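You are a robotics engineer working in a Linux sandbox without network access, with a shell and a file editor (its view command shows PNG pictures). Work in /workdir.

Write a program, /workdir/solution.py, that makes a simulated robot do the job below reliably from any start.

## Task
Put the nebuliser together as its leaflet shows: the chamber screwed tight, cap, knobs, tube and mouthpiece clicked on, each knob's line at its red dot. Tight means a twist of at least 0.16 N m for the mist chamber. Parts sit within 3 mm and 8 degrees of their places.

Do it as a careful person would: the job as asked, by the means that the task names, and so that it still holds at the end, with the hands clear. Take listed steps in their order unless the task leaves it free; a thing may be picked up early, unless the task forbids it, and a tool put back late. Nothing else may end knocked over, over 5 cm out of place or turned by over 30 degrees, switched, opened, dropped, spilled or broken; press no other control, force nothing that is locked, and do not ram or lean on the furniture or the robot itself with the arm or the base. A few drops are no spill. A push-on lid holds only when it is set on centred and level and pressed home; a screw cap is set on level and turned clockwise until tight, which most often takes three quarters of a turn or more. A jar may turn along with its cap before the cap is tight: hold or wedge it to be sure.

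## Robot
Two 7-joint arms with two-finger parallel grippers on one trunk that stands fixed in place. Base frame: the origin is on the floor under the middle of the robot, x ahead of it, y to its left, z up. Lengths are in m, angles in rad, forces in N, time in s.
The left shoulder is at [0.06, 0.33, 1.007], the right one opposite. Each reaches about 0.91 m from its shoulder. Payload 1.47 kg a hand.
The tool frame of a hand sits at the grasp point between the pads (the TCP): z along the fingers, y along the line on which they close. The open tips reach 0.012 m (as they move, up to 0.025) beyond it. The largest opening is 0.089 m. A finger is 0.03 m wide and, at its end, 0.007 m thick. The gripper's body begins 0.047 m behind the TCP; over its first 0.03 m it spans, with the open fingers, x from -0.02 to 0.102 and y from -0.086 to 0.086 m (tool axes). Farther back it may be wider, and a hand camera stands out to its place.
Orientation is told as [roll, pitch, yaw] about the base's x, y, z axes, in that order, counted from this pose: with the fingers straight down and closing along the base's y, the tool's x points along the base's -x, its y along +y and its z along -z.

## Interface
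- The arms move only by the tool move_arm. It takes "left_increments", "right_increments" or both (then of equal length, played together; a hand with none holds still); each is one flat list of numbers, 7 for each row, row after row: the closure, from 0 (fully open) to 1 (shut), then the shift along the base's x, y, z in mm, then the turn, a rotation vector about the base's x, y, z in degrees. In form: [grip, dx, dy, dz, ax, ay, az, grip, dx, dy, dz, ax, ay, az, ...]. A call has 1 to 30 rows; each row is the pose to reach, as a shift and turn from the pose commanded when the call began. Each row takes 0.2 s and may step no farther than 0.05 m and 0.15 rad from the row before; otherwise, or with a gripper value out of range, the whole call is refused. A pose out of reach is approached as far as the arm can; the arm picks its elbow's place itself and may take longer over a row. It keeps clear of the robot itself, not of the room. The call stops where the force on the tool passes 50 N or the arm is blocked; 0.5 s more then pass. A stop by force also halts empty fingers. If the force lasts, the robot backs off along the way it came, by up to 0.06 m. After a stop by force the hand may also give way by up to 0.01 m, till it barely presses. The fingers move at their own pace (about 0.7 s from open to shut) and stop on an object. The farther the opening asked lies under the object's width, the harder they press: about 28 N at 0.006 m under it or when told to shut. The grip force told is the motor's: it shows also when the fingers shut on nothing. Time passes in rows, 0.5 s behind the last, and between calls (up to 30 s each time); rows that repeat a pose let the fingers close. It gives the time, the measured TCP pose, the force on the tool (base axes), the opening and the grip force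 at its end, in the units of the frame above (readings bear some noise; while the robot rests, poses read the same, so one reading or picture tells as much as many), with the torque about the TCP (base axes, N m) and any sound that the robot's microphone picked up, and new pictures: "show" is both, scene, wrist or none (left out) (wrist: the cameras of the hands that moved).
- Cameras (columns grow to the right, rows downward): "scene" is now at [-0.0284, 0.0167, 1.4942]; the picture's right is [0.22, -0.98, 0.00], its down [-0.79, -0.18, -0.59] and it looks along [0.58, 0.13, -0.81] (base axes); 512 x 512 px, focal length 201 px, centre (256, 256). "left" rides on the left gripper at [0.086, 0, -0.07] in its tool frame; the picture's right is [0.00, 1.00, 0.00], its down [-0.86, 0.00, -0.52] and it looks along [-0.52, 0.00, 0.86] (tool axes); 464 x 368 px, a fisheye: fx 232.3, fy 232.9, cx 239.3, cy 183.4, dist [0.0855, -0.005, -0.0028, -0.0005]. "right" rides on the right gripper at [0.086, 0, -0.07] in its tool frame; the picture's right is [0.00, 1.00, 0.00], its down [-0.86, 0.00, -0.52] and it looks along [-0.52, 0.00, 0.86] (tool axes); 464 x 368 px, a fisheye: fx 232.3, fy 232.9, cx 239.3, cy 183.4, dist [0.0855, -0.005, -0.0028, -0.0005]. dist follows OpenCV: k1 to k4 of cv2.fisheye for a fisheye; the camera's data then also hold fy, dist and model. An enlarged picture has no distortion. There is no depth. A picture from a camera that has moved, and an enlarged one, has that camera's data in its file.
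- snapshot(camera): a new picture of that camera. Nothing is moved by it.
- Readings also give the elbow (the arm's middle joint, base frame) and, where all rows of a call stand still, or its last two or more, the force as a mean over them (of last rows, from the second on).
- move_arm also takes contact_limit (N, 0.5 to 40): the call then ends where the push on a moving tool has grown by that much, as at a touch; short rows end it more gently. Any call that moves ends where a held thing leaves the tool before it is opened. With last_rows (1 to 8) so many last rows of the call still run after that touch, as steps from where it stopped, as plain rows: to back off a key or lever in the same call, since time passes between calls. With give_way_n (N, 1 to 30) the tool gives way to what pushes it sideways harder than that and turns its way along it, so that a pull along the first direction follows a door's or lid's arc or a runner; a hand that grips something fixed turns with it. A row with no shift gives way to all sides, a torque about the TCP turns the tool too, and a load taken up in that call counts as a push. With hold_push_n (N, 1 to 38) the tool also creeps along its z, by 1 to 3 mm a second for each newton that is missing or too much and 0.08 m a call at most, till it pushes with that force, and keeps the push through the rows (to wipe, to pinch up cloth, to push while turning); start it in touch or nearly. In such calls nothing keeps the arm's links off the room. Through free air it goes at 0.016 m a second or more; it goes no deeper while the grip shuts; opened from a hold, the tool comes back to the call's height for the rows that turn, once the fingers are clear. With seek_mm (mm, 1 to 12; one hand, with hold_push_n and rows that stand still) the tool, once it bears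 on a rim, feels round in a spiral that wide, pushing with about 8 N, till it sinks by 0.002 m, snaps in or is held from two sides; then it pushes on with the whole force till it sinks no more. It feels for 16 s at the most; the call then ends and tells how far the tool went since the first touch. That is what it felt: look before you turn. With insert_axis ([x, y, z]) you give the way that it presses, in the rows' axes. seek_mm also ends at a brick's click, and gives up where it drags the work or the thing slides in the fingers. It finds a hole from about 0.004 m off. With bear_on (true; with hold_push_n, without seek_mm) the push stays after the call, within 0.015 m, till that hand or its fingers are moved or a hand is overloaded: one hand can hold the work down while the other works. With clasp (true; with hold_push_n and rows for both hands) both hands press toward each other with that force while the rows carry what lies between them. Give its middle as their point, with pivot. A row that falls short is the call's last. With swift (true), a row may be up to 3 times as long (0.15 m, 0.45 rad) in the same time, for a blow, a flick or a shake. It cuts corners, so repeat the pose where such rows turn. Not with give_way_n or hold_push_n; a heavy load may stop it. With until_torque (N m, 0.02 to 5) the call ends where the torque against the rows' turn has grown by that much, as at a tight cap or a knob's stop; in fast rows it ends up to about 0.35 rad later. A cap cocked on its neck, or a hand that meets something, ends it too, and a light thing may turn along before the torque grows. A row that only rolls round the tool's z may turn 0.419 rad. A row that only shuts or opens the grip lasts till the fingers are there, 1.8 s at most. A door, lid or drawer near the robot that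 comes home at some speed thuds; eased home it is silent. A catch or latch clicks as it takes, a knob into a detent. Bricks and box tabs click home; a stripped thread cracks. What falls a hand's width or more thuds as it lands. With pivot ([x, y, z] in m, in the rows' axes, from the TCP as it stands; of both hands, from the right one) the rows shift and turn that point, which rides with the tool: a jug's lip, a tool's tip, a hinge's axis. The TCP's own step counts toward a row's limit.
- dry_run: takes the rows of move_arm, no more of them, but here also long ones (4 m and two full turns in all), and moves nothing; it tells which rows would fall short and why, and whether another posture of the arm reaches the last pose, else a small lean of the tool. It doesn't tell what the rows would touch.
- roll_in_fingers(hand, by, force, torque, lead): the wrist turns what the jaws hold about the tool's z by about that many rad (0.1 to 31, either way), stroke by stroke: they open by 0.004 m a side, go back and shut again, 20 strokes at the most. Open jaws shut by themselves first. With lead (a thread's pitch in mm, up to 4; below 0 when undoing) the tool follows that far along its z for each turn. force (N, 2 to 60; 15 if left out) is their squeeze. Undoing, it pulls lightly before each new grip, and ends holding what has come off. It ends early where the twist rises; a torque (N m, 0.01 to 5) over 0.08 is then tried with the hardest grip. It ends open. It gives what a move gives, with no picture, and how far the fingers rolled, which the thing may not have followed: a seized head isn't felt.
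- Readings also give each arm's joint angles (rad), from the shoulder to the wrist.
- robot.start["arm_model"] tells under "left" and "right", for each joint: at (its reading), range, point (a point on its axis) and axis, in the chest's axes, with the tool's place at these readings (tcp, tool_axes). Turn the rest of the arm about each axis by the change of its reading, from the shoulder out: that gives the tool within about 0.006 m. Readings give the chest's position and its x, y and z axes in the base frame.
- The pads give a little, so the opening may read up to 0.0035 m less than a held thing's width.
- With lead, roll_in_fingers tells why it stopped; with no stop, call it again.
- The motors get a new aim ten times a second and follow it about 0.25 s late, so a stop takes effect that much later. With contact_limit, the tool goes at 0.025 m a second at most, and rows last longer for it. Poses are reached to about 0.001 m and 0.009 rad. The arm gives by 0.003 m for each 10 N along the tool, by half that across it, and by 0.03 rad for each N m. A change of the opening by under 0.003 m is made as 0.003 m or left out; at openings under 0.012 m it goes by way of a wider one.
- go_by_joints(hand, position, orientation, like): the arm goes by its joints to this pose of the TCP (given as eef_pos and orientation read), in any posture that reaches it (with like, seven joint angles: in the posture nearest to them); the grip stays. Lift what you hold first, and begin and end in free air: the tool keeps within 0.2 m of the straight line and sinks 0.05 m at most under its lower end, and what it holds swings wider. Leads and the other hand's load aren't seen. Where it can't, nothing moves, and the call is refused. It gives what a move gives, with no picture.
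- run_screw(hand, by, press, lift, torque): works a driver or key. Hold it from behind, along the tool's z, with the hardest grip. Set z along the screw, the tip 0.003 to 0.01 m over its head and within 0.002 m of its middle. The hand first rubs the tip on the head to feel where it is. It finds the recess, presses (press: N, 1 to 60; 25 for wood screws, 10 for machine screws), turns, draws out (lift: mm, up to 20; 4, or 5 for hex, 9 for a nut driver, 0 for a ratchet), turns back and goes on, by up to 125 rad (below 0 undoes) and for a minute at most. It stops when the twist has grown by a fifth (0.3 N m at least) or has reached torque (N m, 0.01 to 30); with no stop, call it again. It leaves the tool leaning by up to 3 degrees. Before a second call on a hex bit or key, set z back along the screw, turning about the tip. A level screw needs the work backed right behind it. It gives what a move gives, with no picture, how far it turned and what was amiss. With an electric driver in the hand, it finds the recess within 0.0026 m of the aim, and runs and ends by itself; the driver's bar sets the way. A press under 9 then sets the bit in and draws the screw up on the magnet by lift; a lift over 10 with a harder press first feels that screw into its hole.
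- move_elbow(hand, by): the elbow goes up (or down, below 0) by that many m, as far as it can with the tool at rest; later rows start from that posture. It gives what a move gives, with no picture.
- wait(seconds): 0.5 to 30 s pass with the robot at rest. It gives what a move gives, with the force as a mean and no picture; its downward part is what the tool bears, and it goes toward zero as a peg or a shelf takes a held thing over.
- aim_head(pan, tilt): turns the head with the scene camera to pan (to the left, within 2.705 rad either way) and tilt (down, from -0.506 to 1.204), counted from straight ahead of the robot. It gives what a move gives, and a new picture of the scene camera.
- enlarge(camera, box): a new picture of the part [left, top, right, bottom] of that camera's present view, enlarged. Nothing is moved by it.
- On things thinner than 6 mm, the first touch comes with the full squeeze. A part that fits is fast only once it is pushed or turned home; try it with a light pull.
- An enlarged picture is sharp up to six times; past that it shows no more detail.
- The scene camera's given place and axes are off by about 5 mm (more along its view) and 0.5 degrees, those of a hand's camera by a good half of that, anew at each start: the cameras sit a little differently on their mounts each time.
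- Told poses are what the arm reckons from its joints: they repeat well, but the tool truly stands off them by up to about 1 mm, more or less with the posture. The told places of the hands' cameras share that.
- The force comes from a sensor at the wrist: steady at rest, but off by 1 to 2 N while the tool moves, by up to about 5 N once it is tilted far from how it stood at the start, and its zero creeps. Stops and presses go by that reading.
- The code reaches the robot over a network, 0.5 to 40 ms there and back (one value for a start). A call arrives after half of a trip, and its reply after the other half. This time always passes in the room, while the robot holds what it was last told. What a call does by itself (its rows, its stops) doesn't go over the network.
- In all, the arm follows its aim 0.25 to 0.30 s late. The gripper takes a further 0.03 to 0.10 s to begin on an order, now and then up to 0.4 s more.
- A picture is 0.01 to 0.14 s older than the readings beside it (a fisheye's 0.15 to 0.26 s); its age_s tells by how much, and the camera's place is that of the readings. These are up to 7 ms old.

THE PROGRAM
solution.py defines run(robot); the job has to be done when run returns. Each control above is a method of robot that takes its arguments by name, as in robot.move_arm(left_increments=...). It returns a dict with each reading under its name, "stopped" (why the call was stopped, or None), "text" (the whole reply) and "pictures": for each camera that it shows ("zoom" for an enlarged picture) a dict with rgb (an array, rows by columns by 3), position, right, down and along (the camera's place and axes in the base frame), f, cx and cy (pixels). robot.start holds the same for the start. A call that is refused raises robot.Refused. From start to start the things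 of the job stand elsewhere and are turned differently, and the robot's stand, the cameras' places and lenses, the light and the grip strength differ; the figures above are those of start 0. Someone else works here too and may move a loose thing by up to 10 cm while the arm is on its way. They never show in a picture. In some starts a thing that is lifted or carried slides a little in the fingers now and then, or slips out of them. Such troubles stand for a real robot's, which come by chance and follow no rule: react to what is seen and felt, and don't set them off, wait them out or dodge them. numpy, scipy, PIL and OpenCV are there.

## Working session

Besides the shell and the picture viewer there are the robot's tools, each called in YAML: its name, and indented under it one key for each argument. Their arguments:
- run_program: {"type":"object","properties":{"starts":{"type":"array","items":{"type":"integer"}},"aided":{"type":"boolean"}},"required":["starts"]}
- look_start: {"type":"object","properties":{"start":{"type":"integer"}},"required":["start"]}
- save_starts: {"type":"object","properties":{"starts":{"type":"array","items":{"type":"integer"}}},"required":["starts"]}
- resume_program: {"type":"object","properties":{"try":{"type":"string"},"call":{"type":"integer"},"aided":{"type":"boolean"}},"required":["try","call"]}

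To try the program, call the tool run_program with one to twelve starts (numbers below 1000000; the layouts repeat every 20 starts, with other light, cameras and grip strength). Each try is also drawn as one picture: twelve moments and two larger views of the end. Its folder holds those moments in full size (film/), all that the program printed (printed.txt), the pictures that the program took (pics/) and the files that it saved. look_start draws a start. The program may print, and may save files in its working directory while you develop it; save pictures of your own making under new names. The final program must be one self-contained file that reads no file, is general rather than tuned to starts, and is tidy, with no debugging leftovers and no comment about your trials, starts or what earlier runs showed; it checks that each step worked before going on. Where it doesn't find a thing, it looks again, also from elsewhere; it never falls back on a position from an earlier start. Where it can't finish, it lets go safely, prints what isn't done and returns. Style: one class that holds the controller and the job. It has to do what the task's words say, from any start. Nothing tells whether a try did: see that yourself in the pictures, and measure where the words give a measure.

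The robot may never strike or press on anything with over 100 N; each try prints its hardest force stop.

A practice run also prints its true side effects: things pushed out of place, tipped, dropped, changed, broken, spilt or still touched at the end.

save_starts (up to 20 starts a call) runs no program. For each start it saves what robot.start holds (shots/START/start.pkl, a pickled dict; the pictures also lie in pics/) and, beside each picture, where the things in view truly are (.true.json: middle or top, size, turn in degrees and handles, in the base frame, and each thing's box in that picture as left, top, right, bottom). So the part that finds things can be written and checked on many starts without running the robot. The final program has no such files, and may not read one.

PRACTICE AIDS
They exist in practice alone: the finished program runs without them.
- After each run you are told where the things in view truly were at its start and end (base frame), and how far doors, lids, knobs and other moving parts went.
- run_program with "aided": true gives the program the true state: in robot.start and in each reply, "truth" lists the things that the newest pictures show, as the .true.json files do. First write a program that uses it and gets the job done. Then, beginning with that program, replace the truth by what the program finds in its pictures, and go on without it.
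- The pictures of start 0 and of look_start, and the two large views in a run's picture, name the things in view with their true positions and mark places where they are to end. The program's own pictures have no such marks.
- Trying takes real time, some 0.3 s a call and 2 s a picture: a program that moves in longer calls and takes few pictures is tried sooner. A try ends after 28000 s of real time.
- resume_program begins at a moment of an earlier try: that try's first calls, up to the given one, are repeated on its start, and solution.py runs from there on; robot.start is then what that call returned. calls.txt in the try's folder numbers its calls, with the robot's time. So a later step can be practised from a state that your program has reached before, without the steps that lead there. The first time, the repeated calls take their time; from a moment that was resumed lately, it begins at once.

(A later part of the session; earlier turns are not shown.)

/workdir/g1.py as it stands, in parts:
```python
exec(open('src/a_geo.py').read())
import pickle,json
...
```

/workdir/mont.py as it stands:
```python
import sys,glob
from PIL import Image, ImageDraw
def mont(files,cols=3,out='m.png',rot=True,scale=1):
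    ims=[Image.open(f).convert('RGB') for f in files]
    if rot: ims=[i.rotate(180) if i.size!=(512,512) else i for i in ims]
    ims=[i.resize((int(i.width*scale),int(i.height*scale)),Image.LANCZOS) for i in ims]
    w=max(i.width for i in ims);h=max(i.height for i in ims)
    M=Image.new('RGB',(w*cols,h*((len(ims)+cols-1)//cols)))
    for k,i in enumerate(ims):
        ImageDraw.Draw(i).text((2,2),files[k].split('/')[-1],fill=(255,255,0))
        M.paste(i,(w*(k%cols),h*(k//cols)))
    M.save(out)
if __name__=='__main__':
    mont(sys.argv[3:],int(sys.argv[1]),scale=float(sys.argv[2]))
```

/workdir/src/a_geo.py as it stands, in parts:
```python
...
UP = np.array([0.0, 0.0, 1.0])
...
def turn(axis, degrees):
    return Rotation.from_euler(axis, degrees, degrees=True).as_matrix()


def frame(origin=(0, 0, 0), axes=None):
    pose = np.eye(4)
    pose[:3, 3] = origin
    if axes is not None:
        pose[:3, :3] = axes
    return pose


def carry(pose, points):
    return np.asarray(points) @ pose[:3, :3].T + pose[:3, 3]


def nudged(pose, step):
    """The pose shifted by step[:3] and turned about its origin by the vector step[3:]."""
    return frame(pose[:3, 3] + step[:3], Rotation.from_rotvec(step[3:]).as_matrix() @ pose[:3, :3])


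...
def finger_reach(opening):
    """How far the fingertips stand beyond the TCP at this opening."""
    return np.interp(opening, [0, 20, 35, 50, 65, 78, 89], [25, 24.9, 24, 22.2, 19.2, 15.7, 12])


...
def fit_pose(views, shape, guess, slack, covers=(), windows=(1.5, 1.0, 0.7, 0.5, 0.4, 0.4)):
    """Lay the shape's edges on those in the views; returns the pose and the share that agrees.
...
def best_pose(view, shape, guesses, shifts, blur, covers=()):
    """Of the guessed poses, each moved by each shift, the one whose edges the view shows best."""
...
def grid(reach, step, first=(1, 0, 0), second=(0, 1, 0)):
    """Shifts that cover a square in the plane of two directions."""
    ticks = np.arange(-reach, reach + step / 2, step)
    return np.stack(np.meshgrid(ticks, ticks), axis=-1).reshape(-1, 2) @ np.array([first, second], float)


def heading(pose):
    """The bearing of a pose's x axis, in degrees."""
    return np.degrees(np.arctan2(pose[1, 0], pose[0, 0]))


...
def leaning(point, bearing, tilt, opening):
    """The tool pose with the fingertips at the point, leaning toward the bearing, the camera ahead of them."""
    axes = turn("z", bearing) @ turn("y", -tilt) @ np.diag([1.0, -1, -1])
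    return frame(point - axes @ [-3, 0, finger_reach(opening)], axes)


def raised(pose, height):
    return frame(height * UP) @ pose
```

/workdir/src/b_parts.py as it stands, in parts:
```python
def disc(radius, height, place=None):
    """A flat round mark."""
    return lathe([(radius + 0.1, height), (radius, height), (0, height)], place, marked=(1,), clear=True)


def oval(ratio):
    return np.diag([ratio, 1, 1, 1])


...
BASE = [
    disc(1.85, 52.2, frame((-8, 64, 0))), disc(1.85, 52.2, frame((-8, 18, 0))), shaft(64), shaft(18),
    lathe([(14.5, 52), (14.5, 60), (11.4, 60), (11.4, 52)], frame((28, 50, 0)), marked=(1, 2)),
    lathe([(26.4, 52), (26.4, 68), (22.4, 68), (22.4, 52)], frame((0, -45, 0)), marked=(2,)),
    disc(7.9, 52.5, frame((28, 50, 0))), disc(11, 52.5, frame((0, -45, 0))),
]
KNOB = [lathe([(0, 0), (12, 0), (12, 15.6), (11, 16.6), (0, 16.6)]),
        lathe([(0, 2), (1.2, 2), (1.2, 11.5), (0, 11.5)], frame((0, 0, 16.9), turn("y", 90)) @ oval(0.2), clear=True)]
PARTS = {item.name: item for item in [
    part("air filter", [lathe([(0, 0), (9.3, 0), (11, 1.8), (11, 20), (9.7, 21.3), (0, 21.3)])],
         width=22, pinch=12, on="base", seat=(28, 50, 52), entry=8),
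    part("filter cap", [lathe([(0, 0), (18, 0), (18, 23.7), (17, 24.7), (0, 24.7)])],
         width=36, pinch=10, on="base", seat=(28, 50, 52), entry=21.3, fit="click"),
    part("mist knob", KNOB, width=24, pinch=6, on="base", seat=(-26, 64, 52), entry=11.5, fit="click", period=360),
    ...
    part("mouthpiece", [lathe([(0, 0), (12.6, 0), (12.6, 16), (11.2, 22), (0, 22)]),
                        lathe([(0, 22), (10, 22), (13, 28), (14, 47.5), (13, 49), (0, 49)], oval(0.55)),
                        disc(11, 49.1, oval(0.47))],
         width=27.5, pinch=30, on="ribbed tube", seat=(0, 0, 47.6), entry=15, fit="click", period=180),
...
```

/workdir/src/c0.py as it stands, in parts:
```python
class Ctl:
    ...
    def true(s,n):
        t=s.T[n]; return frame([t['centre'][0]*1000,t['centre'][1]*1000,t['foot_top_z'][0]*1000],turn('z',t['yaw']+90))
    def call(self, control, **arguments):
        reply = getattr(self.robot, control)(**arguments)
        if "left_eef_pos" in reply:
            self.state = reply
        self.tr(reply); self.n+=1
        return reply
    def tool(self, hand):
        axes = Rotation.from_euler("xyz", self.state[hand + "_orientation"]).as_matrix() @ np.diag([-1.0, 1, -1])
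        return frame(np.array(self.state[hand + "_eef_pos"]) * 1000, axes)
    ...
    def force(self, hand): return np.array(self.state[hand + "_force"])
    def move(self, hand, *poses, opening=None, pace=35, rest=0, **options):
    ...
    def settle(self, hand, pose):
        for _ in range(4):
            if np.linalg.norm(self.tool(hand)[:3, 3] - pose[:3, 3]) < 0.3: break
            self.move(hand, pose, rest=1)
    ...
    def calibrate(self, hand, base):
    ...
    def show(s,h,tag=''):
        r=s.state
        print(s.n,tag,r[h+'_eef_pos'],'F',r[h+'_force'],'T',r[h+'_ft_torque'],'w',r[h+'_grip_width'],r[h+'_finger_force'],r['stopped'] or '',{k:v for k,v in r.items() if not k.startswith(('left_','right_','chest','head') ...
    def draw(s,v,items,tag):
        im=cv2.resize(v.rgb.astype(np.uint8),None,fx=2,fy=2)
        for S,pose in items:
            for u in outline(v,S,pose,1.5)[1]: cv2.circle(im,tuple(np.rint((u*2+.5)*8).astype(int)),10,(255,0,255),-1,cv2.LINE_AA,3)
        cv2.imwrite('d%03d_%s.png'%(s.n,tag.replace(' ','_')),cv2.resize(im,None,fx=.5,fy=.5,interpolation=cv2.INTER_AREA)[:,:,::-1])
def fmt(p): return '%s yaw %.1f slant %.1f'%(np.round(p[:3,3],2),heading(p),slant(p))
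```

View /workdir/m.png

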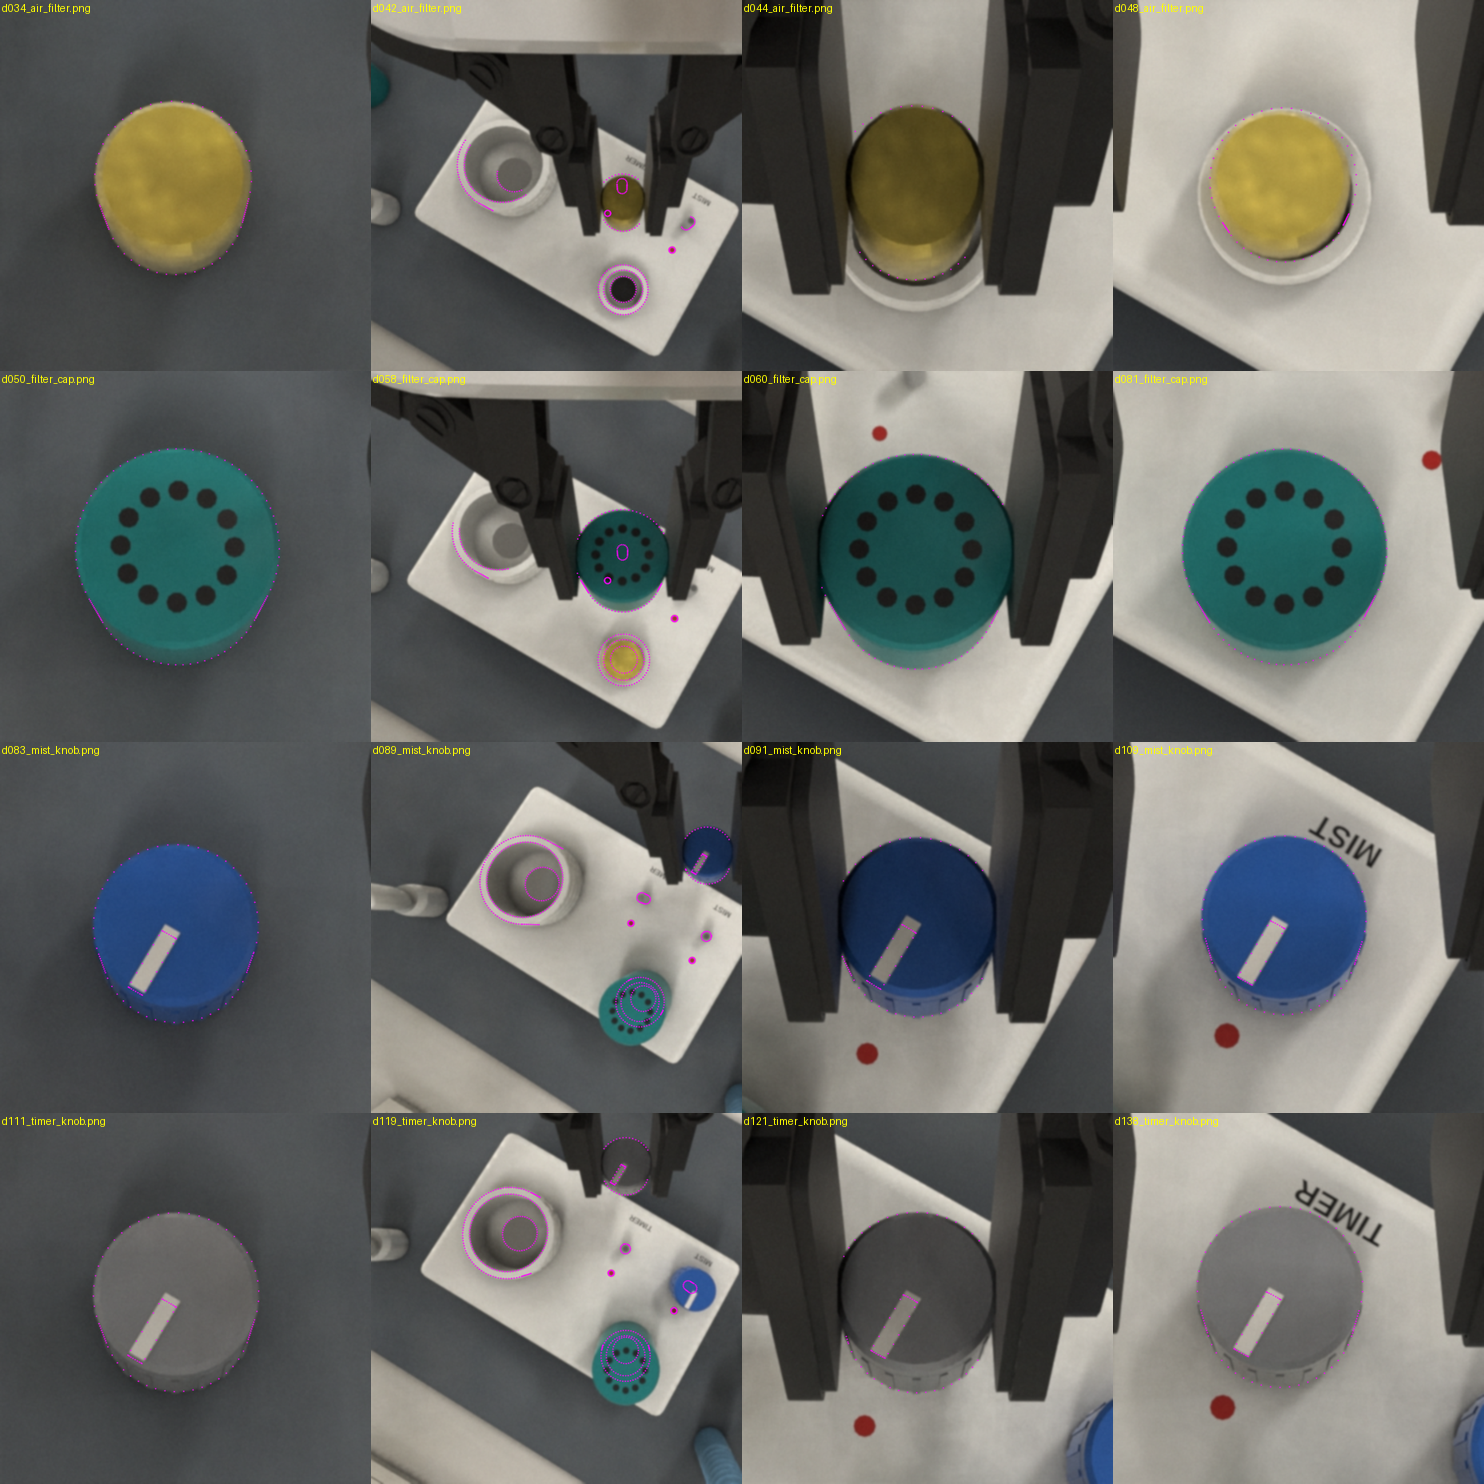

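```bash
cd /workdir; python3 - <<'E'
import re
s=open('src/a_geo.py').read()
s=s.replace("[25, 24.9, 24, 22.2, 19.2, 15.7, 12]","[25, 25.8, 25.2, 23.4, 20.5, 16.5, 12]").replace("[-3, 0, finger_reach","[-9, 0, finger_reach")
open('src/a_geo.py','w').write(s)
s=open('src/b_parts.py').read()
s=s.replace("[(0, 2), (1.2, 2), (1.2, 11.5), (0, 11.5)]","[(0, 1), (1.2, 1), (1.2, 11.3), (0, 11.3)]")
s=s.replace("(10, 22), (13, 28), (14, 47.5), (13, 49), (0, 49)","(11.1, 22), (13.1, 28), (14, 47), (12.6, 48.7), (0, 48.7)").replace("disc(11, 49.1, oval(0.47))","disc(11, 48.9, oval(0.42))")
open('src/b_parts.py','w').write(s)
s=open('src/c0.py').read()
s=s.replace("r['stopped'] or '',","(r['stopped'] or '')[:70],").replace("'chest','head')","'chest','head','stopped')")
open('src/c0.py','w').write(s)
E
cat > e4.py <<'E'
import pickle
def run(robot):
    c=Ctl(robot); h='right'
    c.mount[h]=nudged(np.eye(4),np.array([-1.8,-1.72,-.72,-.0022,-.0012,-.003]))
    base=frame((680,19.5,750.5),turn('z',-.6))
    P=PARTS['timer knob']; g=leaning(carry(base@frame(P.seat),[0,0,8]),30,27,24)
    c.move(h,g,opening=40,contact_limit=5); c.settle(h,g); c.move(h,opening=15,rest=2)
    log=[]; cmd=np.zeros(6); rad=turn('z',30)[:,0]
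    def inc(d):
        nonlocal cmd
        cmd=cmd+d; c.move(h,nudged(c.tool(h),np.array(d,float)),rest=2); c.show(h,str(np.round(cmd[:3],1))+str(c.state[h+'_orientation'])); log.append((cmd.copy(),{k:v for k,v in c.state.items() if k not in('truth','pictures')}))
    inc(np.zeros(6))
    for i in range(8):
        f=c.force(h); inc(np.r_[-3*(UP+.35*rad)+.1*f*[1,1,0],0,0,0])
    for k in range(6):
        for sg in(1,-2,1): inc(np.eye(6)[k]*sg*(1.0 if k<3 else .01))
    inc(-cmd)
    pickle.dump(log,open('comp.pkl','wb'))
    c.move(h,opening=40,rest=1); c.move(h,raised(c.tool(h),60),leaning(np.array([600,-300,900.]),0,20,40))
    h='left'
    base=c.calibrate(h,base)
    placed=[(PARTS[n].shape,base@frame(PARTS[n].seat)) for n in list(PARTS)[1:4]]
    for n in list(PARTS)[4:8]:
        P=PARTS[n]; pose=c.true(n); az,tilt=-30,20; print('=====',n)
        if 'cham' in n: az,tilt=5,27
        for k in range(2):
            pose=c.true(n)
            g=leaning(carry(pose,[0,0,P.pinch]),az,tilt,P.width)
            c.move(h,raised(g,90),raised(g,P.height-P.pinch+20),opening=P.width+24,rest=3)
            v=c.look(h,carry(pose,[0,0,P.height*.7]),P.radius+15)
            if np.linalg.norm(pose-c.true(n))<5: break
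        pose,sc=best_pose(v,P.shape,[pose],grid(10,1),1.0)
        pose,sh=fit_pose([v],P.shape,pose,[3,3,.3,0,0,.2*bool(P.period)]); print('seen',sc,sh,fmt(pose),fmt(c.true(n))); c.draw(v,[(P.shape,pose)],n)
        g=leaning(carry(pose,[0,0,P.pinch]),az,tilt,P.width)
        c.move(h,g,contact_limit=5,rest=1); c.settle(h,g)
        c.move(h,opening=P.width-(3 if P.fit=='loose' else 9),rest=2); c.show(h,'grip')
        hold=np.linalg.inv(c.tool(h))@pose
        seat=base@frame(P.seat); t=seat@np.linalg.inv(hold)
        look=frame(turn('z',az)@[-30-P.radius,0,P.entry+22])@t
        up=c.tool(h).copy(); up[2,3]=look[2,3]
        c.move(h,up,look,rest=3); c.show(h,'look')
        v=c.look(h,carry(base,[0,0,55]),90); held=c.tool(h)@hold
        b2,sh=fit_pose([v],BASE,base,[2,2,.3,0,0,.02],covers=[(P.shape,held)]+placed); print('base',sh,fmt(b2)); base=b2
        c.draw(v,[(P.shape,held),(BASE,base)],n)
        seat=base@frame(P.seat); t=seat@np.linalg.inv(hold)
        c.move(h,raised(t,P.entry+22),raised(t,P.entry+4),rest=3); held=c.tool(h)@hold
        v=c.look(h,carry(held,[0,0,P.height*.7]),P.radius+15); R=c.tool(h)[:3,:3]
        sl=np.zeros((6,5)); sl[:3,:3]=R*[1,.4,1]; sl[3:,3]=R[:,1]*.03; sl[3:,4]=held[:3,2]*.05*bool(P.period)
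        h2,sh=fit_pose([v],P.shape,held,sl); print('held',sh,fmt(h2),np.round(h2[:3,3]-held[:3,3],2),c.T[n]['centre']); c.draw(v,[(P.shape,h2)],n)
        c.settle(h,raised(t,P.entry+4))
        c.move(h,raised(t,-4),pace=2,contact_limit=3); c.show(h,'touch'); print('gap',np.round(c.tool(h)[:3,3]-t[:3,3],2),c.T[n]['foot_top_z'])
        if P.fit=='screw': print('hold',hold.tolist(),'base',base.tolist(),'mount',c.mount[h].tolist()); break
        c.move(h,opening=P.width+12,rest=1)
        c.move(h,raised(c.tool(h),45),rest=3)
        v=c.look(h,carry(seat,[0,0,P.height*.7]),P.radius+15)
        p2,sh=fit_pose([v],P.shape,seat,[1,1,3,.03,.03,.1*bool(P.period)]); print('placed',sh,fmt(np.linalg.inv(seat)@p2),{k:c.T[n][k] for k in('centre','foot_top_z','yaw','tilt')}); c.draw(v,[(P.shape,p2)],n)
        placed.append((P.shape,seat))
E
cat src/a_geo.py src/b_parts.py src/c0.py e4.py > solution.py
```

```text
(no output)
```

resume_program:
  try: "006_start0"
  call: 138
  aided: true

```text
start 0: the program ran to its end; ended at 345 s after 116 calls; force stops 0; side effects: neb chamber is still touched; picture: runs/007_start0/film.png
truly, at the start (base frame, m): nebuliser base middle [0.679, 0.019, 0.785], turned -90.0 degrees; cup holder ring middle [0.585, 0.169, 0.758], turned -90.0 degrees; medicine cup middle [0.586, 0.254, 0.766], turned -90.0 degrees; green baffle middle [0.67, 0.169, 0.773], turned -90.0 degrees; air filter middle [0.668, -0.131, 0.761], turned -90.0 degrees; mist chamber middle [0.691, 0.253, 0.791], turned -90.0 degrees; ribbed tube middle [0.755, 0.173, 0.782], turned -90.0 degrees; mouthpiece middle [0.748, -0.132, 0.775], turned -90.0 degrees; filter cap middle [0.668, -0.201, 0.763], turned -90.0 degrees; mist knob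 middle [0.588, -0.131, 0.759], turned -90.0 degrees; timer knob middle [0.588, -0.201, 0.759], turned -90.0 degrees; plaster pack middle [0.565, 0.42, 0.748], turned -87.0 degrees; folded green t-shirt middle [0.661, -0.425, 0.771], turned -89.0 degrees; folded green t-shirt middle [0.66, -0.434, 0.75], turned -91.0 degrees; nebuliser parts board middle [0.669, 0.019, 0.751], turned -90.0 degrees; gauze pack middle [0.64, 0.415, 0.748], turned -94.0 degrees
truly, at the end (base frame, m): nebuliser base middle [0.679, 0.019, 0.785], turned -90.0 degrees; cup holder ring middle [0.678, -0.026, 0.821], turned -91.0 degrees; medicine cup middle [0.678, -0.026, 0.822], turned -91.0 degrees; green baffle middle [0.678, -0.027, 0.832], turned -92.0 degrees; mist chamber middle [0.679, -0.027, 0.869], turned -91.0 degrees; ribbed tube middle [0.755, 0.173, 0.782], turned -90.0 degrees; mouthpiece middle [0.748, -0.132, 0.775], turned -90.0 degrees; filter cap middle [0.707, 0.069, 0.816], turned -91.0 degrees; mist knob middle [0.654, 0.083, 0.812], turned -90.0 degrees; timer knob middle [0.653, 0.037, 0.812], turned -91.0 degrees; nebuliser parts board middle [0.669, 0.019, 0.751], turned -90.0 degrees; folded green t-shirt middle [0.661, -0.425, 0.771], turned -89.0 degrees; folded green t-shirt middle [0.66, -0.434, 0.75], turned -91.0 degrees; nebuliser leaflet middle [0.996, 0.136, 0.873], turned -89.0 degrees; purple dish middle [0.87, -0.515, 0.751], turned -90.0 degrees; green t-shirt middle [0.964, -0.289, 0.777], its own corners (two of the hem, then the upper outer ends) [[0.884, -0.289, 0.742], [0.958, -0.278, 0.741], [1.013, -0.383, 0.741], [0.91, -0.207, 0.741]], the middle of its top edge [1.048, -0.303, 0.745], 19% lying open
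hand): the force on the tool changed by as muc 
gap [0.44 0.06 5.67] [0.807, 0.838]
placed 0.9693808 [0.46 0.64 0.27] yaw 0.0 slant 2.5 {'centre': [0.678, -0.026, 0.822], 'foot_top_z': [0.807, 0.838], 'yaw': -91.0, 'tilt': 0}
===== green baffle
seen 0.4243758689268677 0.30579218 [671.96 168.98 750.96] yaw 0.0 slant 0.0 [670. 169. 751.] yaw 0.0 slant 0.0
85 grip [0.6724, 0.1694, 0.8062] F [-0.4, -0.8, -0.3] T [0.01, -0.09, 0.03] w 0.0269 18.4  
86 look [0.6405, -0.0045, 0.9052] F [-0.4, -0.2, -0.3] T [0.0, -0.08, 0.02] w 0.0269 18.3  
base 0.6413044 [679.18  18.57 744.94] yaw -1.0 slant 0.0
held 0.40235233 [679.2  -24.59 829.76] yaw -1.2 slant 0.2 [ 0.56  1.08 -1.1 ] [0.678, -0.025, 0.853]
94 touch [0.679, -0.0265, 0.8662] F [-0.6, -0.5, 0.6] T [0.06, -0.1, 0.03] w 0.0269 18.6 stopped in row 14 (left hand): the force on the tool changed by as muc 
gap [ 0.14 -0.49  7.63] [0.811, 0.856]
placed 0.5047017 [-0.61 -0.76  1.94] yaw -0.0 slant 2.3 {'centre': [0.678, -0.027, 0.832], 'foot_top_z': [0.81, 0.854], 'yaw': -92.0, 'tilt': 0}
===== mist chamber
seen 0.4449275930555254 0.5176484 [691.69 254.24 750.81] yaw 0.0 slant 0.0 [691. 254. 751.] yaw 0.0 slant 0.0
105 grip [0.6894, 0.2538, 0.8091] F [-0.6, -0.3, -0.2] T [0.06, -0.1, 0.02] w 0.0602 23.4  
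106 look [0.6159, -0.0322, 0.9275] F [-0.8, -0.5, -0.8] T [0.06, -0.14, 0.03] w 0.0602 22.6  
base 0.6314238 [680.27  18.63 744.89] yaw -0.1 slant 0.0
held 0.432038 [679.6  -25.63 850.14] yaw -0.2 slant 1.0 [-0.79  0.65 -0.37] [0.68, -0.027, 0.891]
114 touch [0.6774, -0.0272, 0.8873] F [-0.8, -0.3, 0.4] T [0.07, -0.1, 0.03] w 0.0602 23.1 stopped in row 14 (left hand): the force on the tool changed by as muc 
gap [-0.47 -0.4  32.12] [0.829, 0.909]
hold [[0.887852748849759, 0.07617979735870946, 0.453777627075545, -24.38043745201901], [0.08458377854022821, -0.9964147771227764, 0.0017822287242496159, -0.3463945995210338], [0.4522865029688416, 0.036799869643164146, -0.8911131739720055, 52.9959915241721], [0.0, 0.0, 0.0, 1.0]] base [[0.9999971742767211, 0.0023772754517856027, 0.0, 680.2670323324925], [-0.002377275451785601, 0.9999971742767211, 0.0, 18.627706471465224], [0.0, 0.0, 0.9999999999999999, 744.8890627266233], [0.0, 0.0, 0.0, 1.0]] mount [[0.9996703614012783, -0.01279451483802919, 0.02225913129251181, -2.537392568761337], [0.012955819987333408, 0.9998907370292097, -0.007117635256171305, -1.406482386195829], [-0.022165632503802813, 0.007403674306959452, 0.9997268978788473, 4.078547273070797], [0.0, 0.0, 0.0, 1.0]]
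```

```bash
cd /workdir; sed 's/stopped in row.*/STOP/' runs/007_start0/printed.txt | sed -n '1,10p;28,46p' | cut -c1-170; python3 mont.py 4 0.7 runs/007_start0/d*.png
```

```text
4 [0. 0. 0.][-0.002, 0.468, -2.613] [0.6508, 0.0359, 0.8379] F [-0.4, 0.1, 0.6] T [0.01, -0.05, 0.01] w 0.024 22.5  
5 [-0.9 -0.5 -3. ][0.0, 0.473, -2.613] [0.6508, 0.0359, 0.8379] F [0.0, 0.0, 3.1] T [0.02, -0.07, 0.0] w 0.024 22.9  
6 [-1.9 -1.  -6. ][-0.002, 0.477, -2.613] [0.6506, 0.0358, 0.8378] F [0.0, 0.4, 6.1] T [0.03, -0.07, 0.0] w 0.024 23.1  
7 [-2.8 -1.5 -9. ][-0.002, 0.48, -2.613] [0.6508, 0.0358, 0.8377] F [-0.9, -0.3, 9.3] T [0.03, -0.03, 0.01] w 0.024 22.2  
8 [ -3.8  -2.1 -12. ][-0.002, 0.485, -2.613] [0.6505, 0.0357, 0.8377] F [0.1, -0.1, 11.9] T [0.03, -0.07, 0.02] w 0.024 22.5  
9 [ -4.7  -2.6 -15. ][0.002, 0.492, -2.614] [0.6503, 0.0359, 0.8375] F [0.3, -0.2, 14.8] T [0.03, -0.09, 0.01] w 0.024 22.2  
10 [ -5.5  -3.2 -18. ][0.0, 0.496, -2.615] [0.6504, 0.0358, 0.8374] F [-0.8, -0.2, 18.0] T [0.05, -0.08, 0.01] w 0.024 22.8  
11 [ -6.5  -3.7 -21. ][0.002, 0.501, -2.615] [0.65, 0.0356, 0.8358] F [-0.2, -0.6, 18.8] T [0.07, -0.14, 0.0] w 0.024 22.9  {'heard': 'snap'}
12 [ -7.5  -4.3 -24. ][0.002, 0.504, -2.615] [0.6501, 0.0355, 0.8339] F [1.2, -0.2, 19.4] T [0.05, -0.14, -0.01] w 0.024 22.7  
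13 [ -6.5  -4.3 -24. ][0.0, 0.503, -2.615] [0.6502, 0.0356, 0.8339] F [-0.8, -1.0, 20.1] T [0.05, -0.1, 0.03] w 0.024 22.3  
31 [0. 0. 0.][0.0, 0.469, -2.618] [0.6505, 0.0355, 0.8332] F [-0.6, 0.7, -1.6] T [0.07, 0.02, 0.07] w 0.024 23.0  
  cal 0.43 0.59 [-3.17  1.16 -0.63]
  cal 0.35 0.51 [-3.92  3.22 -0.75]
  cal 0.41 0.54 [-2.32  1.95 -0.73]
  cal 0.42 0.6 [-0.68  2.39 -0.98]
  mount [-2.54 -1.41  4.08] [ 7.3 22.2 12.9] base [-1.65 -0.43 -5.29] [-0.03  0.01  0.32] rms 1.72095671000452
===== cup holder ring
seen 0.4945626327226541 0.5152355 [586.48 171.   749.52] yaw 0.0 slant 0.0 [585. 169. 751.] yaw 0.0 slant 0.0
49 grip [0.5874, 0.1704, 0.7824] F [0.1, -1.8, 2.0] T [-0.02, -0.1, 0.01] w 0.0518 18.1  
50 look [0.6306, 0.0017, 0.8669] F [-0.3, -0.1, -0.6] T [-0.01, -0.07, 0.02] w 0.0518 18.7  
base 0.88645023 [678.78  19.08 745.21] yaw -0.7 slant 0.0
held 0.23209603 [678.95 -26.02 818.33] yaw -0.3 slant 0.9 [0.55 0.14 0.3 ] [0.678, -0.026, 0.827]
56 touch [0.6795, -0.0267, 0.8451] F [-0.5, 0.1, 0.5] T [-0.02, -0.1, 0.02] w 0.0518 18.5 STOP
gap [ 0.33 -0.17  4.01] [0.814, 0.829]
placed 0.93501717 [-0.13  0.85  0.51] yaw -0.0 slant 2.1 {'centre': [0.678, -0.026, 0.821], 'foot_top_z': [0.814, 0.829], 'yaw': -91.0, 'tilt': 0}
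===== medicine cup
seen 0.38103584493749615 0.37748206 [587.36 255.8  750.38] yaw 0.0 slant 0.0 [586. 254. 751.] yaw 0.0 slant 0.0
67 grip [0.5877, 0.2559, 0.8014] F [-0.8, 0.0, 2.2] T [0.04, -0.05, 0.03] w 0.0461 18.7  
68 look [0.6325, 0.0008, 0.8952] F [-0.5, 0.0, -0.5] T [-0.02, -0.08, 0.02] w 0.0461 18.1  
```

View /workdir/m.png

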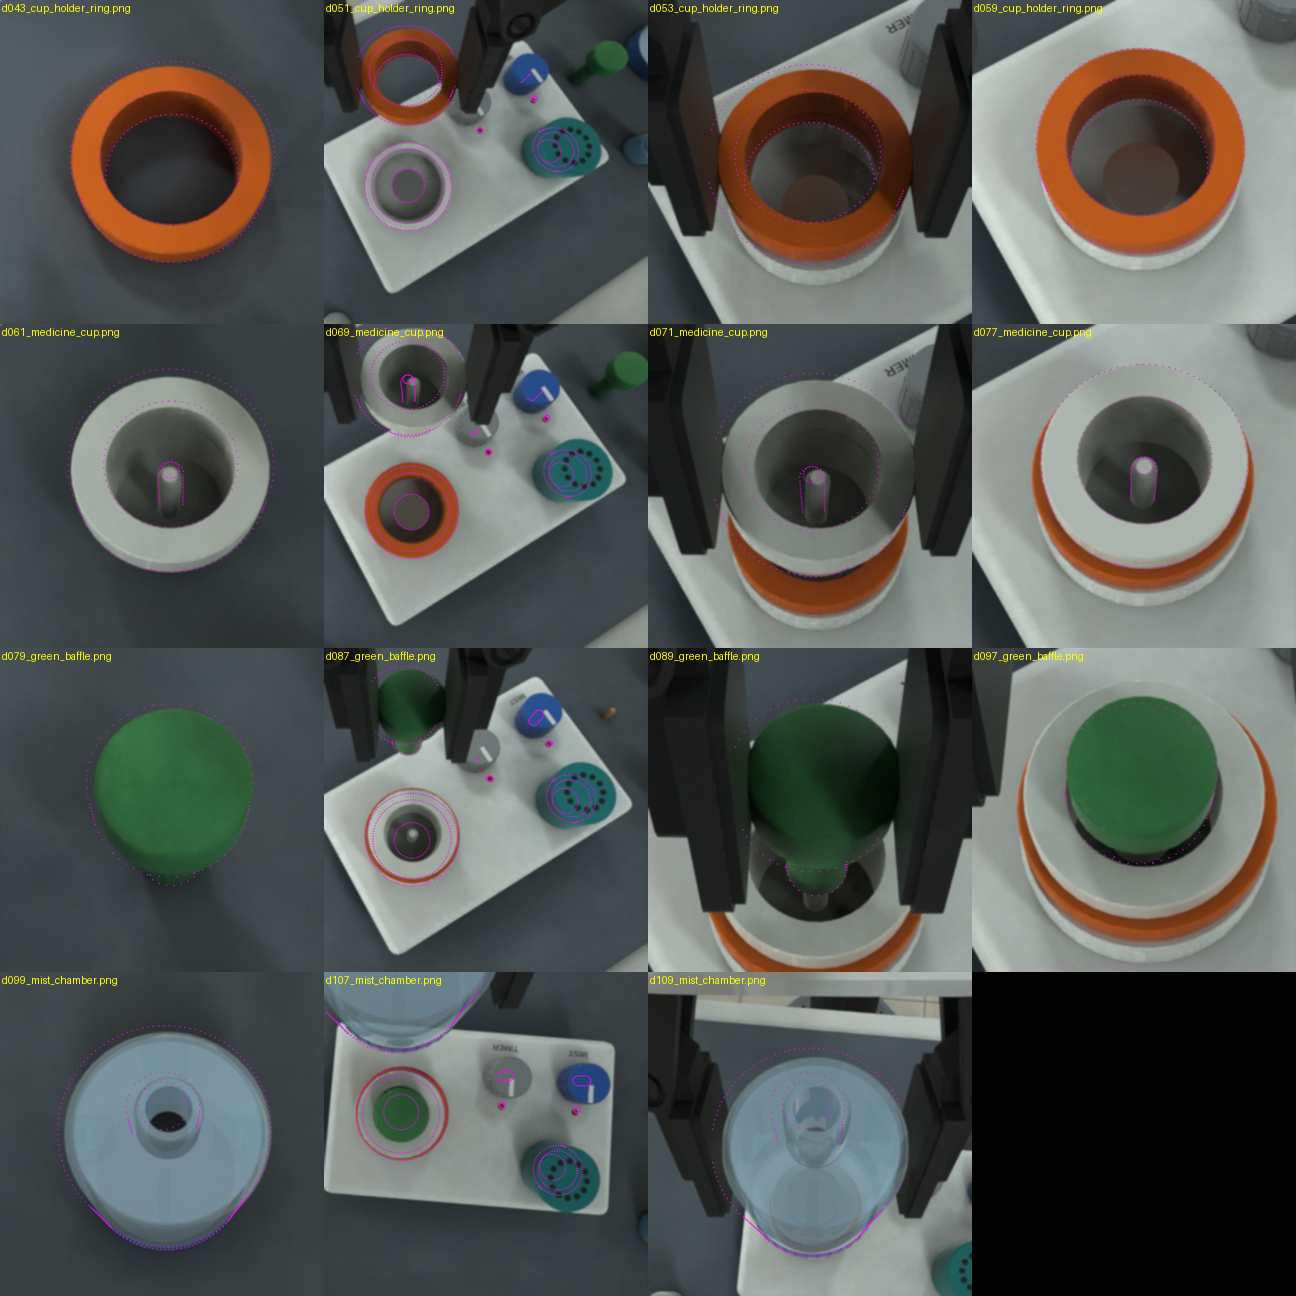

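```bash
cd /workdir; sed -n '1,3p;176,200p' runs/007_start0/calls.txt | tr '\n' ';'; tail -3 runs/007_start0/calls.txt; cat > k1.py <<'E'
import pickle,numpy as np
from scipy.spatial.transform import Rotation as R
from scipy.optimize import nnls
np.set_printoptions(precision=3,suppress=True,linewidth=150)
log=pickle.load(open('runs/007_start0/comp.pkl','rb')); M=pickle.load(open('shots/0/start.pkl','rb'))['arm_model']['right']
def jac(M,q):
    P=np.array(M['point']+[M['tcp']]);A=np.array(M['axis'])
    for i in range(7):
        r=R.from_rotvec(A[i]*(q[i]-M['at'][i])); P[i+1:]=r.apply(P[i+1:]-P[i])+P[i]
        if i<6:A[i+1:]=r.apply(A[i+1:])
    return np.vstack([np.cross(A,P[7]-P[:7]).T,A.T])
s0=log[0][1]; J=jac(M,s0['right_joint angles'])
X=[];Y=[]
for cmd,s in log:
    w=np.r_[np.subtract(s['right_force'],s0['right_force']),np.subtract(s['right_ft_torque'],s0['right_ft_torque'])]
    d=np.r_[np.subtract(s['right_eef_pos'],s0['right_eef_pos'])-cmd[:3]/1000,(R.from_euler('xyz',s['right_orientation'])*R.from_euler('xyz',s0['right_orientation']).inv()).as_rotvec()-cmd[3:]]
    W=np.array([1000]*3+[300]*3); X.append(W[:,None]*J*(J.T@w)); Y.append(W*d)
X=np.vstack(X);Y=np.concatenate(Y); k,_=nnls(X,Y); print(k*1000,np.std((X@k-Y).reshape(-1,6),0))
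print(J@np.diag(k)@J.T*1000)
E
python3 k1.py
```

```text
1 3.8 s go_by_joints;2 7.3 s go_by_joints;3 10.6 s move_arm;176 243.0 s move_arm;177 243.0 s enlarge;178 245.2 s move_arm;179 245.2 s enlarge;180 247.8 s move_arm;181 247.8 s enlarge;182 252.5 s move_arm;183 252.5 s enlarge;184 254.5 s move_arm;185 255.4 s move_arm;186 256.4 s move_arm;187 257.3 s move_arm;188 258.3 s move_arm;189 259.6 s move_arm;190 262.4 s move_arm;191 262.4 s enlarge;192 264.4 s move_arm;193 264.4 s enlarge;194 265.5 s move_arm;195 266.4 s move_arm;196 268.1 s move_arm;197 269.3 s move_arm;198 270.8 s move_arm;199 270.8 s enlarge;200 274.3 s move_arm;252 341.2 s move_arm
253 342.2 s move_arm
254 345.5 s move_arm
[0.09  1.677 0.429 0.858 0.    1.89  0.   ] [0.361 0.35  0.476 0.447 0.801 0.592]
[[ 0.234 -0.009  0.353  0.322 -0.702 -0.156]
 [-0.009  0.229  0.19   0.421 -0.336  0.262]
 [ 0.353  0.19   1.031  0.85  -1.647  0.014]
 [ 0.322  0.421  0.85   1.46  -1.793  0.292]
 [-0.702 -0.336 -1.647 -1.793  3.085  0.01 ]
 [-0.156  0.262  0.014  0.292  0.01   0.399]]
```

```bash
cd /workdir; cat > e5.py <<'E'
def run(robot):
    c=Ctl(robot); h='left'
    hold=np.array([[0.887852748849759, 0.07617979735870946, 0.453777627075545, -24.38043745201901], [0.08458377854022821, -0.9964147771227764, 0.0017822287242496159, 0], [0.4522865029688416, 0.036799869643164146, -0.8911131739720055, 52.9959915241721], [0.0, 0.0, 0.0, 1.0]])
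    def tr(*ns):
        c.call('snapshot',camera='left'); return [(n[-5:],c.T[n]['centre'],c.T[n]['yaw'],c.T[n]['tilt']) for n in ns]
    t0=c.tool(h)
    for d in ((-.7,.8),(0,1),(-1,0),(0,1.8),(-1.5,1.5),(1,1)):
        t=frame((*d,0))@t0
        c.move(h,raised(t,2)); c.settle(h,raised(t,2))
        c.move(h,raised(t,-30),pace=2,contact_limit=3); c.show(h,'touch'); print(np.round(c.tool(h)[:3,3]-t0[:3,3],2),tr('mist chamber'))
        if c.tool(h)[2,3]<t0[2,3]-5: break
    rad=turn('z',-30)[:,0]
    def bear(n):
        f=c.force(h); c.move(h,frame(-(n-f[2])*(UP+.37*rad)+.12*(f+[.7,.4,0])*[1,1,0])@c.tool(h),rest=1)
    def twist():
        r=(c.tool(h)[:3,3]-(c.tool(h)@hold)[:3,3])/1000
        return round(c.state[h+'_ft_torque'][2]+np.cross(r,c.force(h))[2],3)
    done=False
    for k in range(8):
        bear(6); c.show(h,'bear')
        ctr=(c.tool(h)@hold)[:3,3]
        for j in range(3):
            t=c.tool(h)
            r=c.move(h,*[frame(ctr)@frame(axes=turn('z',-a))@frame(-ctr)@t for a in np.arange(1,9)*3],until_torque=0.2)
            c.show(h,'turn %.0f tw %s foot %s'%(heading(c.tool(h)),twist(),np.round((c.tool(h)@hold)[:3,3],1)))
            if r['stopped'] or twist()>.3: done=True; break
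            bear(6)
        print(tr('mist chamber','nebuliser base'))
        if done: break
        bear(0); ctr=(c.tool(h)@hold)[:3,3]
        c.move(h,opening=74,rest=1)
        c.move(h,*[leaning(ctr+35*UP,a,27,60) for a in np.linspace(heading(c.tool(h)),5,12)[1:]]); g=leaning(ctr+35*UP,5,27,60); c.settle(h,g)
        c.move(h,opening=50,rest=2); c.show(h,'regrip')
    for j in range(8):
        t=c.tool(h); c.move(h,frame(ctr)@frame(axes=turn('z',-2))@frame(-ctr)@t,rest=2)
        c.show(h,'more %.1f tw %s'%(heading(c.tool(h)),twist())); print(tr('mist chamber','nebuliser base'))
        if twist()>.5: break
E
cat src/a_geo.py src/b_parts.py src/c0.py e5.py > solution.py
```

```text
(no output)
```

resume_program:
  try: "007_start0"
  call: 254
  aided: true

```text
start 0: the program ran to its end; ended at 527 s after 151 calls; force stops 0; side effects: neb chamber is still touched; picture: runs/008_start0/film.png
truly, at the start (base frame, m): nebuliser base middle [0.679, 0.019, 0.785], turned -90.0 degrees; cup holder ring middle [0.585, 0.169, 0.758], turned -90.0 degrees; medicine cup middle [0.586, 0.254, 0.766], turned -90.0 degrees; green baffle middle [0.67, 0.169, 0.773], turned -90.0 degrees; air filter middle [0.668, -0.131, 0.761], turned -90.0 degrees; mist chamber middle [0.691, 0.253, 0.791], turned -90.0 degrees; ribbed tube middle [0.755, 0.173, 0.782], turned -90.0 degrees; mouthpiece middle [0.748, -0.132, 0.775], turned -90.0 degrees; filter cap middle [0.668, -0.201, 0.763], turned -90.0 degrees; mist knob middle [0.588, -0.131, 0.759], turned -90.0 degrees; timer knob middle [0.588, -0.201, 0.759], turned -90.0 degrees; plaster pack middle [0.565, 0.42, 0.748], turned -87.0 degrees; folded green t-shirt middle [0.661, -0.425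, 0.771], turned -89.0 degrees; folded green t-shirt middle [0.66, -0.434, 0.75], turned -91.0 degrees; nebuliser parts board middle [0.669, 0.019, 0.751], turned -90.0 degrees; gauze pack middle [0.64, 0.415, 0.748], turned -94.0 degrees
truly, at the end (base frame, m): nebuliser base middle [0.68, 0.019, 0.785], turned -90.0 degrees; mist chamber middle [0.68, -0.026, 0.847], turned 137.0 degrees; ribbed tube middle [0.756, 0.173, 0.782], turned -90.0 degrees; mouthpiece middle [0.749, -0.131, 0.775], turned -90.0 degrees; filter cap middle [0.708, 0.069, 0.816], turned -90.0 degrees; mist knob middle [0.654, 0.083, 0.812], turned -90.0 degrees; nebuliser parts board middle [0.67, 0.019, 0.751], turned -90.0 degrees; folded green t-shirt middle [0.661, -0.425, 0.771], turned -89.0 degrees; folded green t-shirt middle [0.66, -0.434, 0.75], turned -91.0 degrees; nebuliser leaflet middle [0.996, 0.136, 0.873], turned -89.0 degrees; purple dish middle [0.87, -0.515, 0.751], turned -90.0 degrees; green t-shirt middle [0.964, -0.289, 0.777], its own corners (two of the hem, then the upper outer ends) [[0.884, -0.289, 0.742], [0.958, -0.278, 0.741], [1.013, -0.383, 0.741], [0.91, -0.207, 0.741]], the middle of its top edge [1.048, -0.303, 0.745], 19% lying open
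foot [680.2 -27.3 779.8] [0.679, -0.0247, 0.8381] F [0.1, -1.9, 7.0] T [-0.07, 0.06, 0.07] w 0.0605 24.8  
[('amber', [0.68, -0.026, 0.848], -138.0, 0), (' base', [0.68, 0.019, 0.785], -90.0, 0)]
117 regrip [0.6785, -0.0256, 0.8382] F [-1.5, -1.1, 3.6] T [0.21, -0.05, 0.03] w 0.0602 24.8  
118 bear [0.6785, -0.0256, 0.8382] F [1.4, -2.8, 5.0] T [0.3, 0.02, 0.04] w 0.0602 24.6  
119 turn -19 tw 0.066 foot [681.2 -26.  779.6] [0.6785, -0.0251, 0.8379] F [-1.2, -2.0, 5.7] T [0.16, -0.19, 0.06] w 0.0602 24.6  
121 turn -43 tw 0.087 foot [680.7 -27.1 779.5] [0.6785, -0.0251, 0.8378] F [0.0, -3.4, 5.5] T [-0.07, 0.03, 0.08] w 0.0602 24.6  
123 turn -67 tw 0.082 foot [680.  -27.6 779.2] [0.6788, -0.0249, 0.8375] F [1.4, -5.2, 5.0] T [-0.1, -0.02, 0.08] w 0.0602 24.8  
[('amber', [0.68, -0.026, 0.847], 153.0, 0), (' base', [0.68, 0.019, 0.785], -90.0, 0)]
133 regrip [0.6788, -0.0259, 0.8381] F [0.2, 2.1, 2.1] T [0.11, -0.05, 0.03] w 0.0595 23.3  
134 more 3.5 tw 0.031 [0.6789, -0.0259, 0.8381] F [-1.7, 3.1, 2.2] T [0.07, -0.21, 0.04] w 0.0595 23.2  
[('amber', [0.68, -0.026, 0.847], 152.0, 0), (' base', [0.68, 0.019, 0.785], -90.0, 0)]
136 more 1.6 tw 0.041 [0.6789, -0.0259, 0.8381] F [-1.1, 3.1, 2.5] T [-0.01, -0.04, 0.05] w 0.0595 23.4  
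[('amber', [0.68, -0.026, 0.847], 150.0, 0), (' base', [0.68, 0.019, 0.785], -90.0, 0)]
138 more -0.6 tw 0.041 [0.6789, -0.0259, 0.838] F [-1.2, 3.3, 2.3] T [-0.02, -0.02, 0.05] w 0.0595 23.3  
[('amber', [0.68, -0.026, 0.847], 148.0, 0), (' base', [0.68, 0.019, 0.785], -90.0, 0)]
140 more -2.5 tw 0.051 [0.6789, -0.0259, 0.838] F [-1.2, 3.1, 2.5] T [-0.01, -0.02, 0.06] w 0.0595 23.7  
[('amber', [0.68, -0.026, 0.847], 146.0, 0), (' base', [0.68, 0.019, 0.785], -90.0, 0)]
142 more -4.5 tw 0.062 [0.6789, -0.0259, 0.838] F [-0.9, 2.9, 2.6] T [0.0, 0.01, 0.07] w 0.0595 23.7  
[('amber', [0.68, -0.026, 0.847], 144.0, 0), (' base', [0.68, 0.019, 0.785], -90.0, 0)]
144 more -6.7 tw 0.061 [0.6789, -0.0258, 0.838] F [-1.4, 3.4, 2.0] T [0.01, -0.03, 0.07] w 0.0595 23.7  
[('amber', [0.68, -0.026, 0.847], 141.0, 0), (' base', [0.68, 0.019, 0.785], -90.0, 0)]
146 more -8.5 tw 0.073 [0.6789, -0.0258, 0.8379] F [-0.8, 2.5, 2.4] T [0.03, 0.04, 0.08] w 0.0595 23.8  
[('amber', [0.68, -0.026, 0.847], 140.0, 0), (' base', [0.68, 0.019, 0.785], -90.0, 0)]
148 more -10.6 tw 0.061 [0.6789, -0.0258, 0.8379] F [-1.0, 3.4, 2.2] T [0.01, -0.03, 0.07] w 0.0595 23.6  
[('amber', [0.68, -0.026, 0.847], 137.0, 0), (' base', [0.68, 0.019, 0.785], -90.0, 0)]
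```

```bash
cd /workdir; sed 's/stopped in row.*/STOP/' runs/008_start0/printed.txt | head -30| cut -c1-190
```

```text
6 touch [0.6764, -0.0256, 0.8569] F [-0.3, -0.5, -0.3] T [0.03, -0.11, 0.03] w 0.0605 0.0  
[ -1.2   1.3 -30.3] [('amber', [0.679, -0.026, 0.851], -98.0, 0)]
8 bear [0.6742, -0.0257, 0.8518] F [0.3, -2.5, 0.9] T [-0.04, -0.16, 0.02] w 0.0608 1.4  
9 turn -19 tw 0.056 foot [676.6 -24.7 792.2] [0.6743, -0.0237, 0.8505] F [-0.6, -2.3, -1.8] T [0.02, -0.14, 0.05] w 0.0605 0.6  
11 turn -44 tw 0.074 foot [675.5 -22.6 784.4] [0.6737, -0.0205, 0.8427] F [-1.1, -1.2, -0.5] T [-0.01, -0.12, 0.07] w 0.0605 0.1  
13 turn -67 tw 0.09 foot [676.1 -19.6 778.7] [0.6754, -0.0169, 0.837] F [-0.1, 0.6, -0.1] T [0.05, -0.09, 0.09] w 0.0605 0.5  
[('amber', [0.679, -0.026, 0.851], -154.0, 0), (' base', [0.679, 0.019, 0.785], -90.0, 0)]
23 regrip [0.6743, -0.0258, 0.839] F [-2.3, -6.5, 12.1] T [-0.1, -0.43, -0.02] w 0.0605 25.8  
24 bear [0.6745, -0.0259, 0.8393] F [-2.6, -6.2, 6.6] T [-0.08, -0.31, 0.0] w 0.0605 25.8  
25 turn -19 tw 0.045 foot [677.4 -25.  781.1] [0.6753, -0.0241, 0.8394] F [-3.7, -5.4, 6.8] T [-0.17, -0.27, 0.03] w 0.0605 25.7  
27 turn -43 tw 0.054 foot [678.  -24.3 781. ] [0.6762, -0.0227, 0.8393] F [-3.8, -4.5, 6.2] T [-0.22, -0.15, 0.04] w 0.0605 25.8  
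29 turn -67 tw 0.061 foot [678.6 -24.1 780.8] [0.6774, -0.0218, 0.8391] F [-3.9, -2.1, 7.3] T [-0.22, -0.08, 0.05] w 0.0605 25.5  
[('amber', [0.68, -0.029, 0.853], -159.0, 4), (' base', [0.679, 0.019, 0.785], -90.0, 0)]
39 regrip [0.6769, -0.0262, 0.8415] F [-6.6, 2.0, 9.3] T [-0.26, -0.21, 0.02] w 0.0605 24.9  
40 bear [0.677, -0.0262, 0.8416] F [-4.0, 0.6, 4.7] T [-0.3, -0.24, 0.02] w 0.0602 24.2  
41 turn -19 tw 0.08 foot [678.8 -25.9 782.8] [0.6769, -0.0252, 0.8411] F [-4.4, 1.6, 5.1] T [-0.18, -0.05, 0.08] w 0.0602 24.7  
43 turn -43 tw 0.071 foot [679.  -25.5 782.3] [0.6774, -0.024, 0.8406] F [0.6, -1.3, 4.0] T [-0.22, 0.3, 0.07] w 0.0602 24.3  
45 turn -67 tw 0.094 foot [679.1 -25.6 782.2] [0.6782, -0.0235, 0.8405] F [-1.7, -0.3, 7.2] T [-0.12, 0.27, 0.09] w 0.0605 24.7  
[('amber', [0.679, -0.026, 0.851], 131.0, 0), (' base', [0.68, 0.019, 0.785], -90.0, 0)]
55 regrip [0.677, -0.0261, 0.8404] F [-1.7, -2.1, 2.3] T [0.05, -0.15, 0.04] w 0.0595 23.5  
56 bear [0.677, -0.026, 0.8404] F [-0.8, -2.5, 6.2] T [0.15, -0.03, 0.04] w 0.0595 23.7  
57 turn -19 tw 0.097 foot [679.5 -25.9 781.9] [0.6771, -0.025, 0.8402] F [-0.1, -2.9, 4.4] T [-0.07, -0.08, 0.09] w 0.0595 23.9  
59 turn -43 tw 0.086 foot [679.5 -26.  781.6] [0.6776, -0.0242, 0.8399] F [-0.9, -2.2, 5.8] T [-0.15, 0.01, 0.08] w 0.0595 23.9  
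61 turn -67 tw 0.105 foot [679.3 -26.1 781.5] [0.6785, -0.0236, 0.8398] F [-1.2, -2.5, 7.6] T [-0.09, 0.02, 0.1] w 0.0595 23.9  
[('amber', [0.679, -0.026, 0.85], 60.0, 0), (' base', [0.68, 0.019, 0.785], -90.0, 0)]
71 regrip [0.6773, -0.0259, 0.8401] F [-2.6, 1.0, 4.2] T [0.09, -0.18, 0.01] w 0.0605 26.8  
72 bear [0.6772, -0.0259, 0.8401] F [-0.8, 0.7, 5.5] T [0.1, -0.07, 0.0] w 0.0605 26.0  
73 turn -19 tw 0.062 foot [679.7 -25.8 781.4] [0.6773, -0.025, 0.8397] F [-0.2, -0.6, 4.0] T [0.05, -0.04, 0.06] w 0.0605 26.4  
75 turn -43 tw 0.072 foot [680.  -26.3 781.3] [0.6779, -0.0244, 0.8396] F [-0.3, -0.7, 5.7] T [-0.09, -0.02, 0.07] w 0.0605 26.7  
77 turn -67 tw 0.091 foot [679.5 -26.4 781.1] [0.6784, -0.0239, 0.8394] F [-0.1, -1.0, 5.9] T [-0.09, -0.03, 0.09] w 0.0605 26.4  
```

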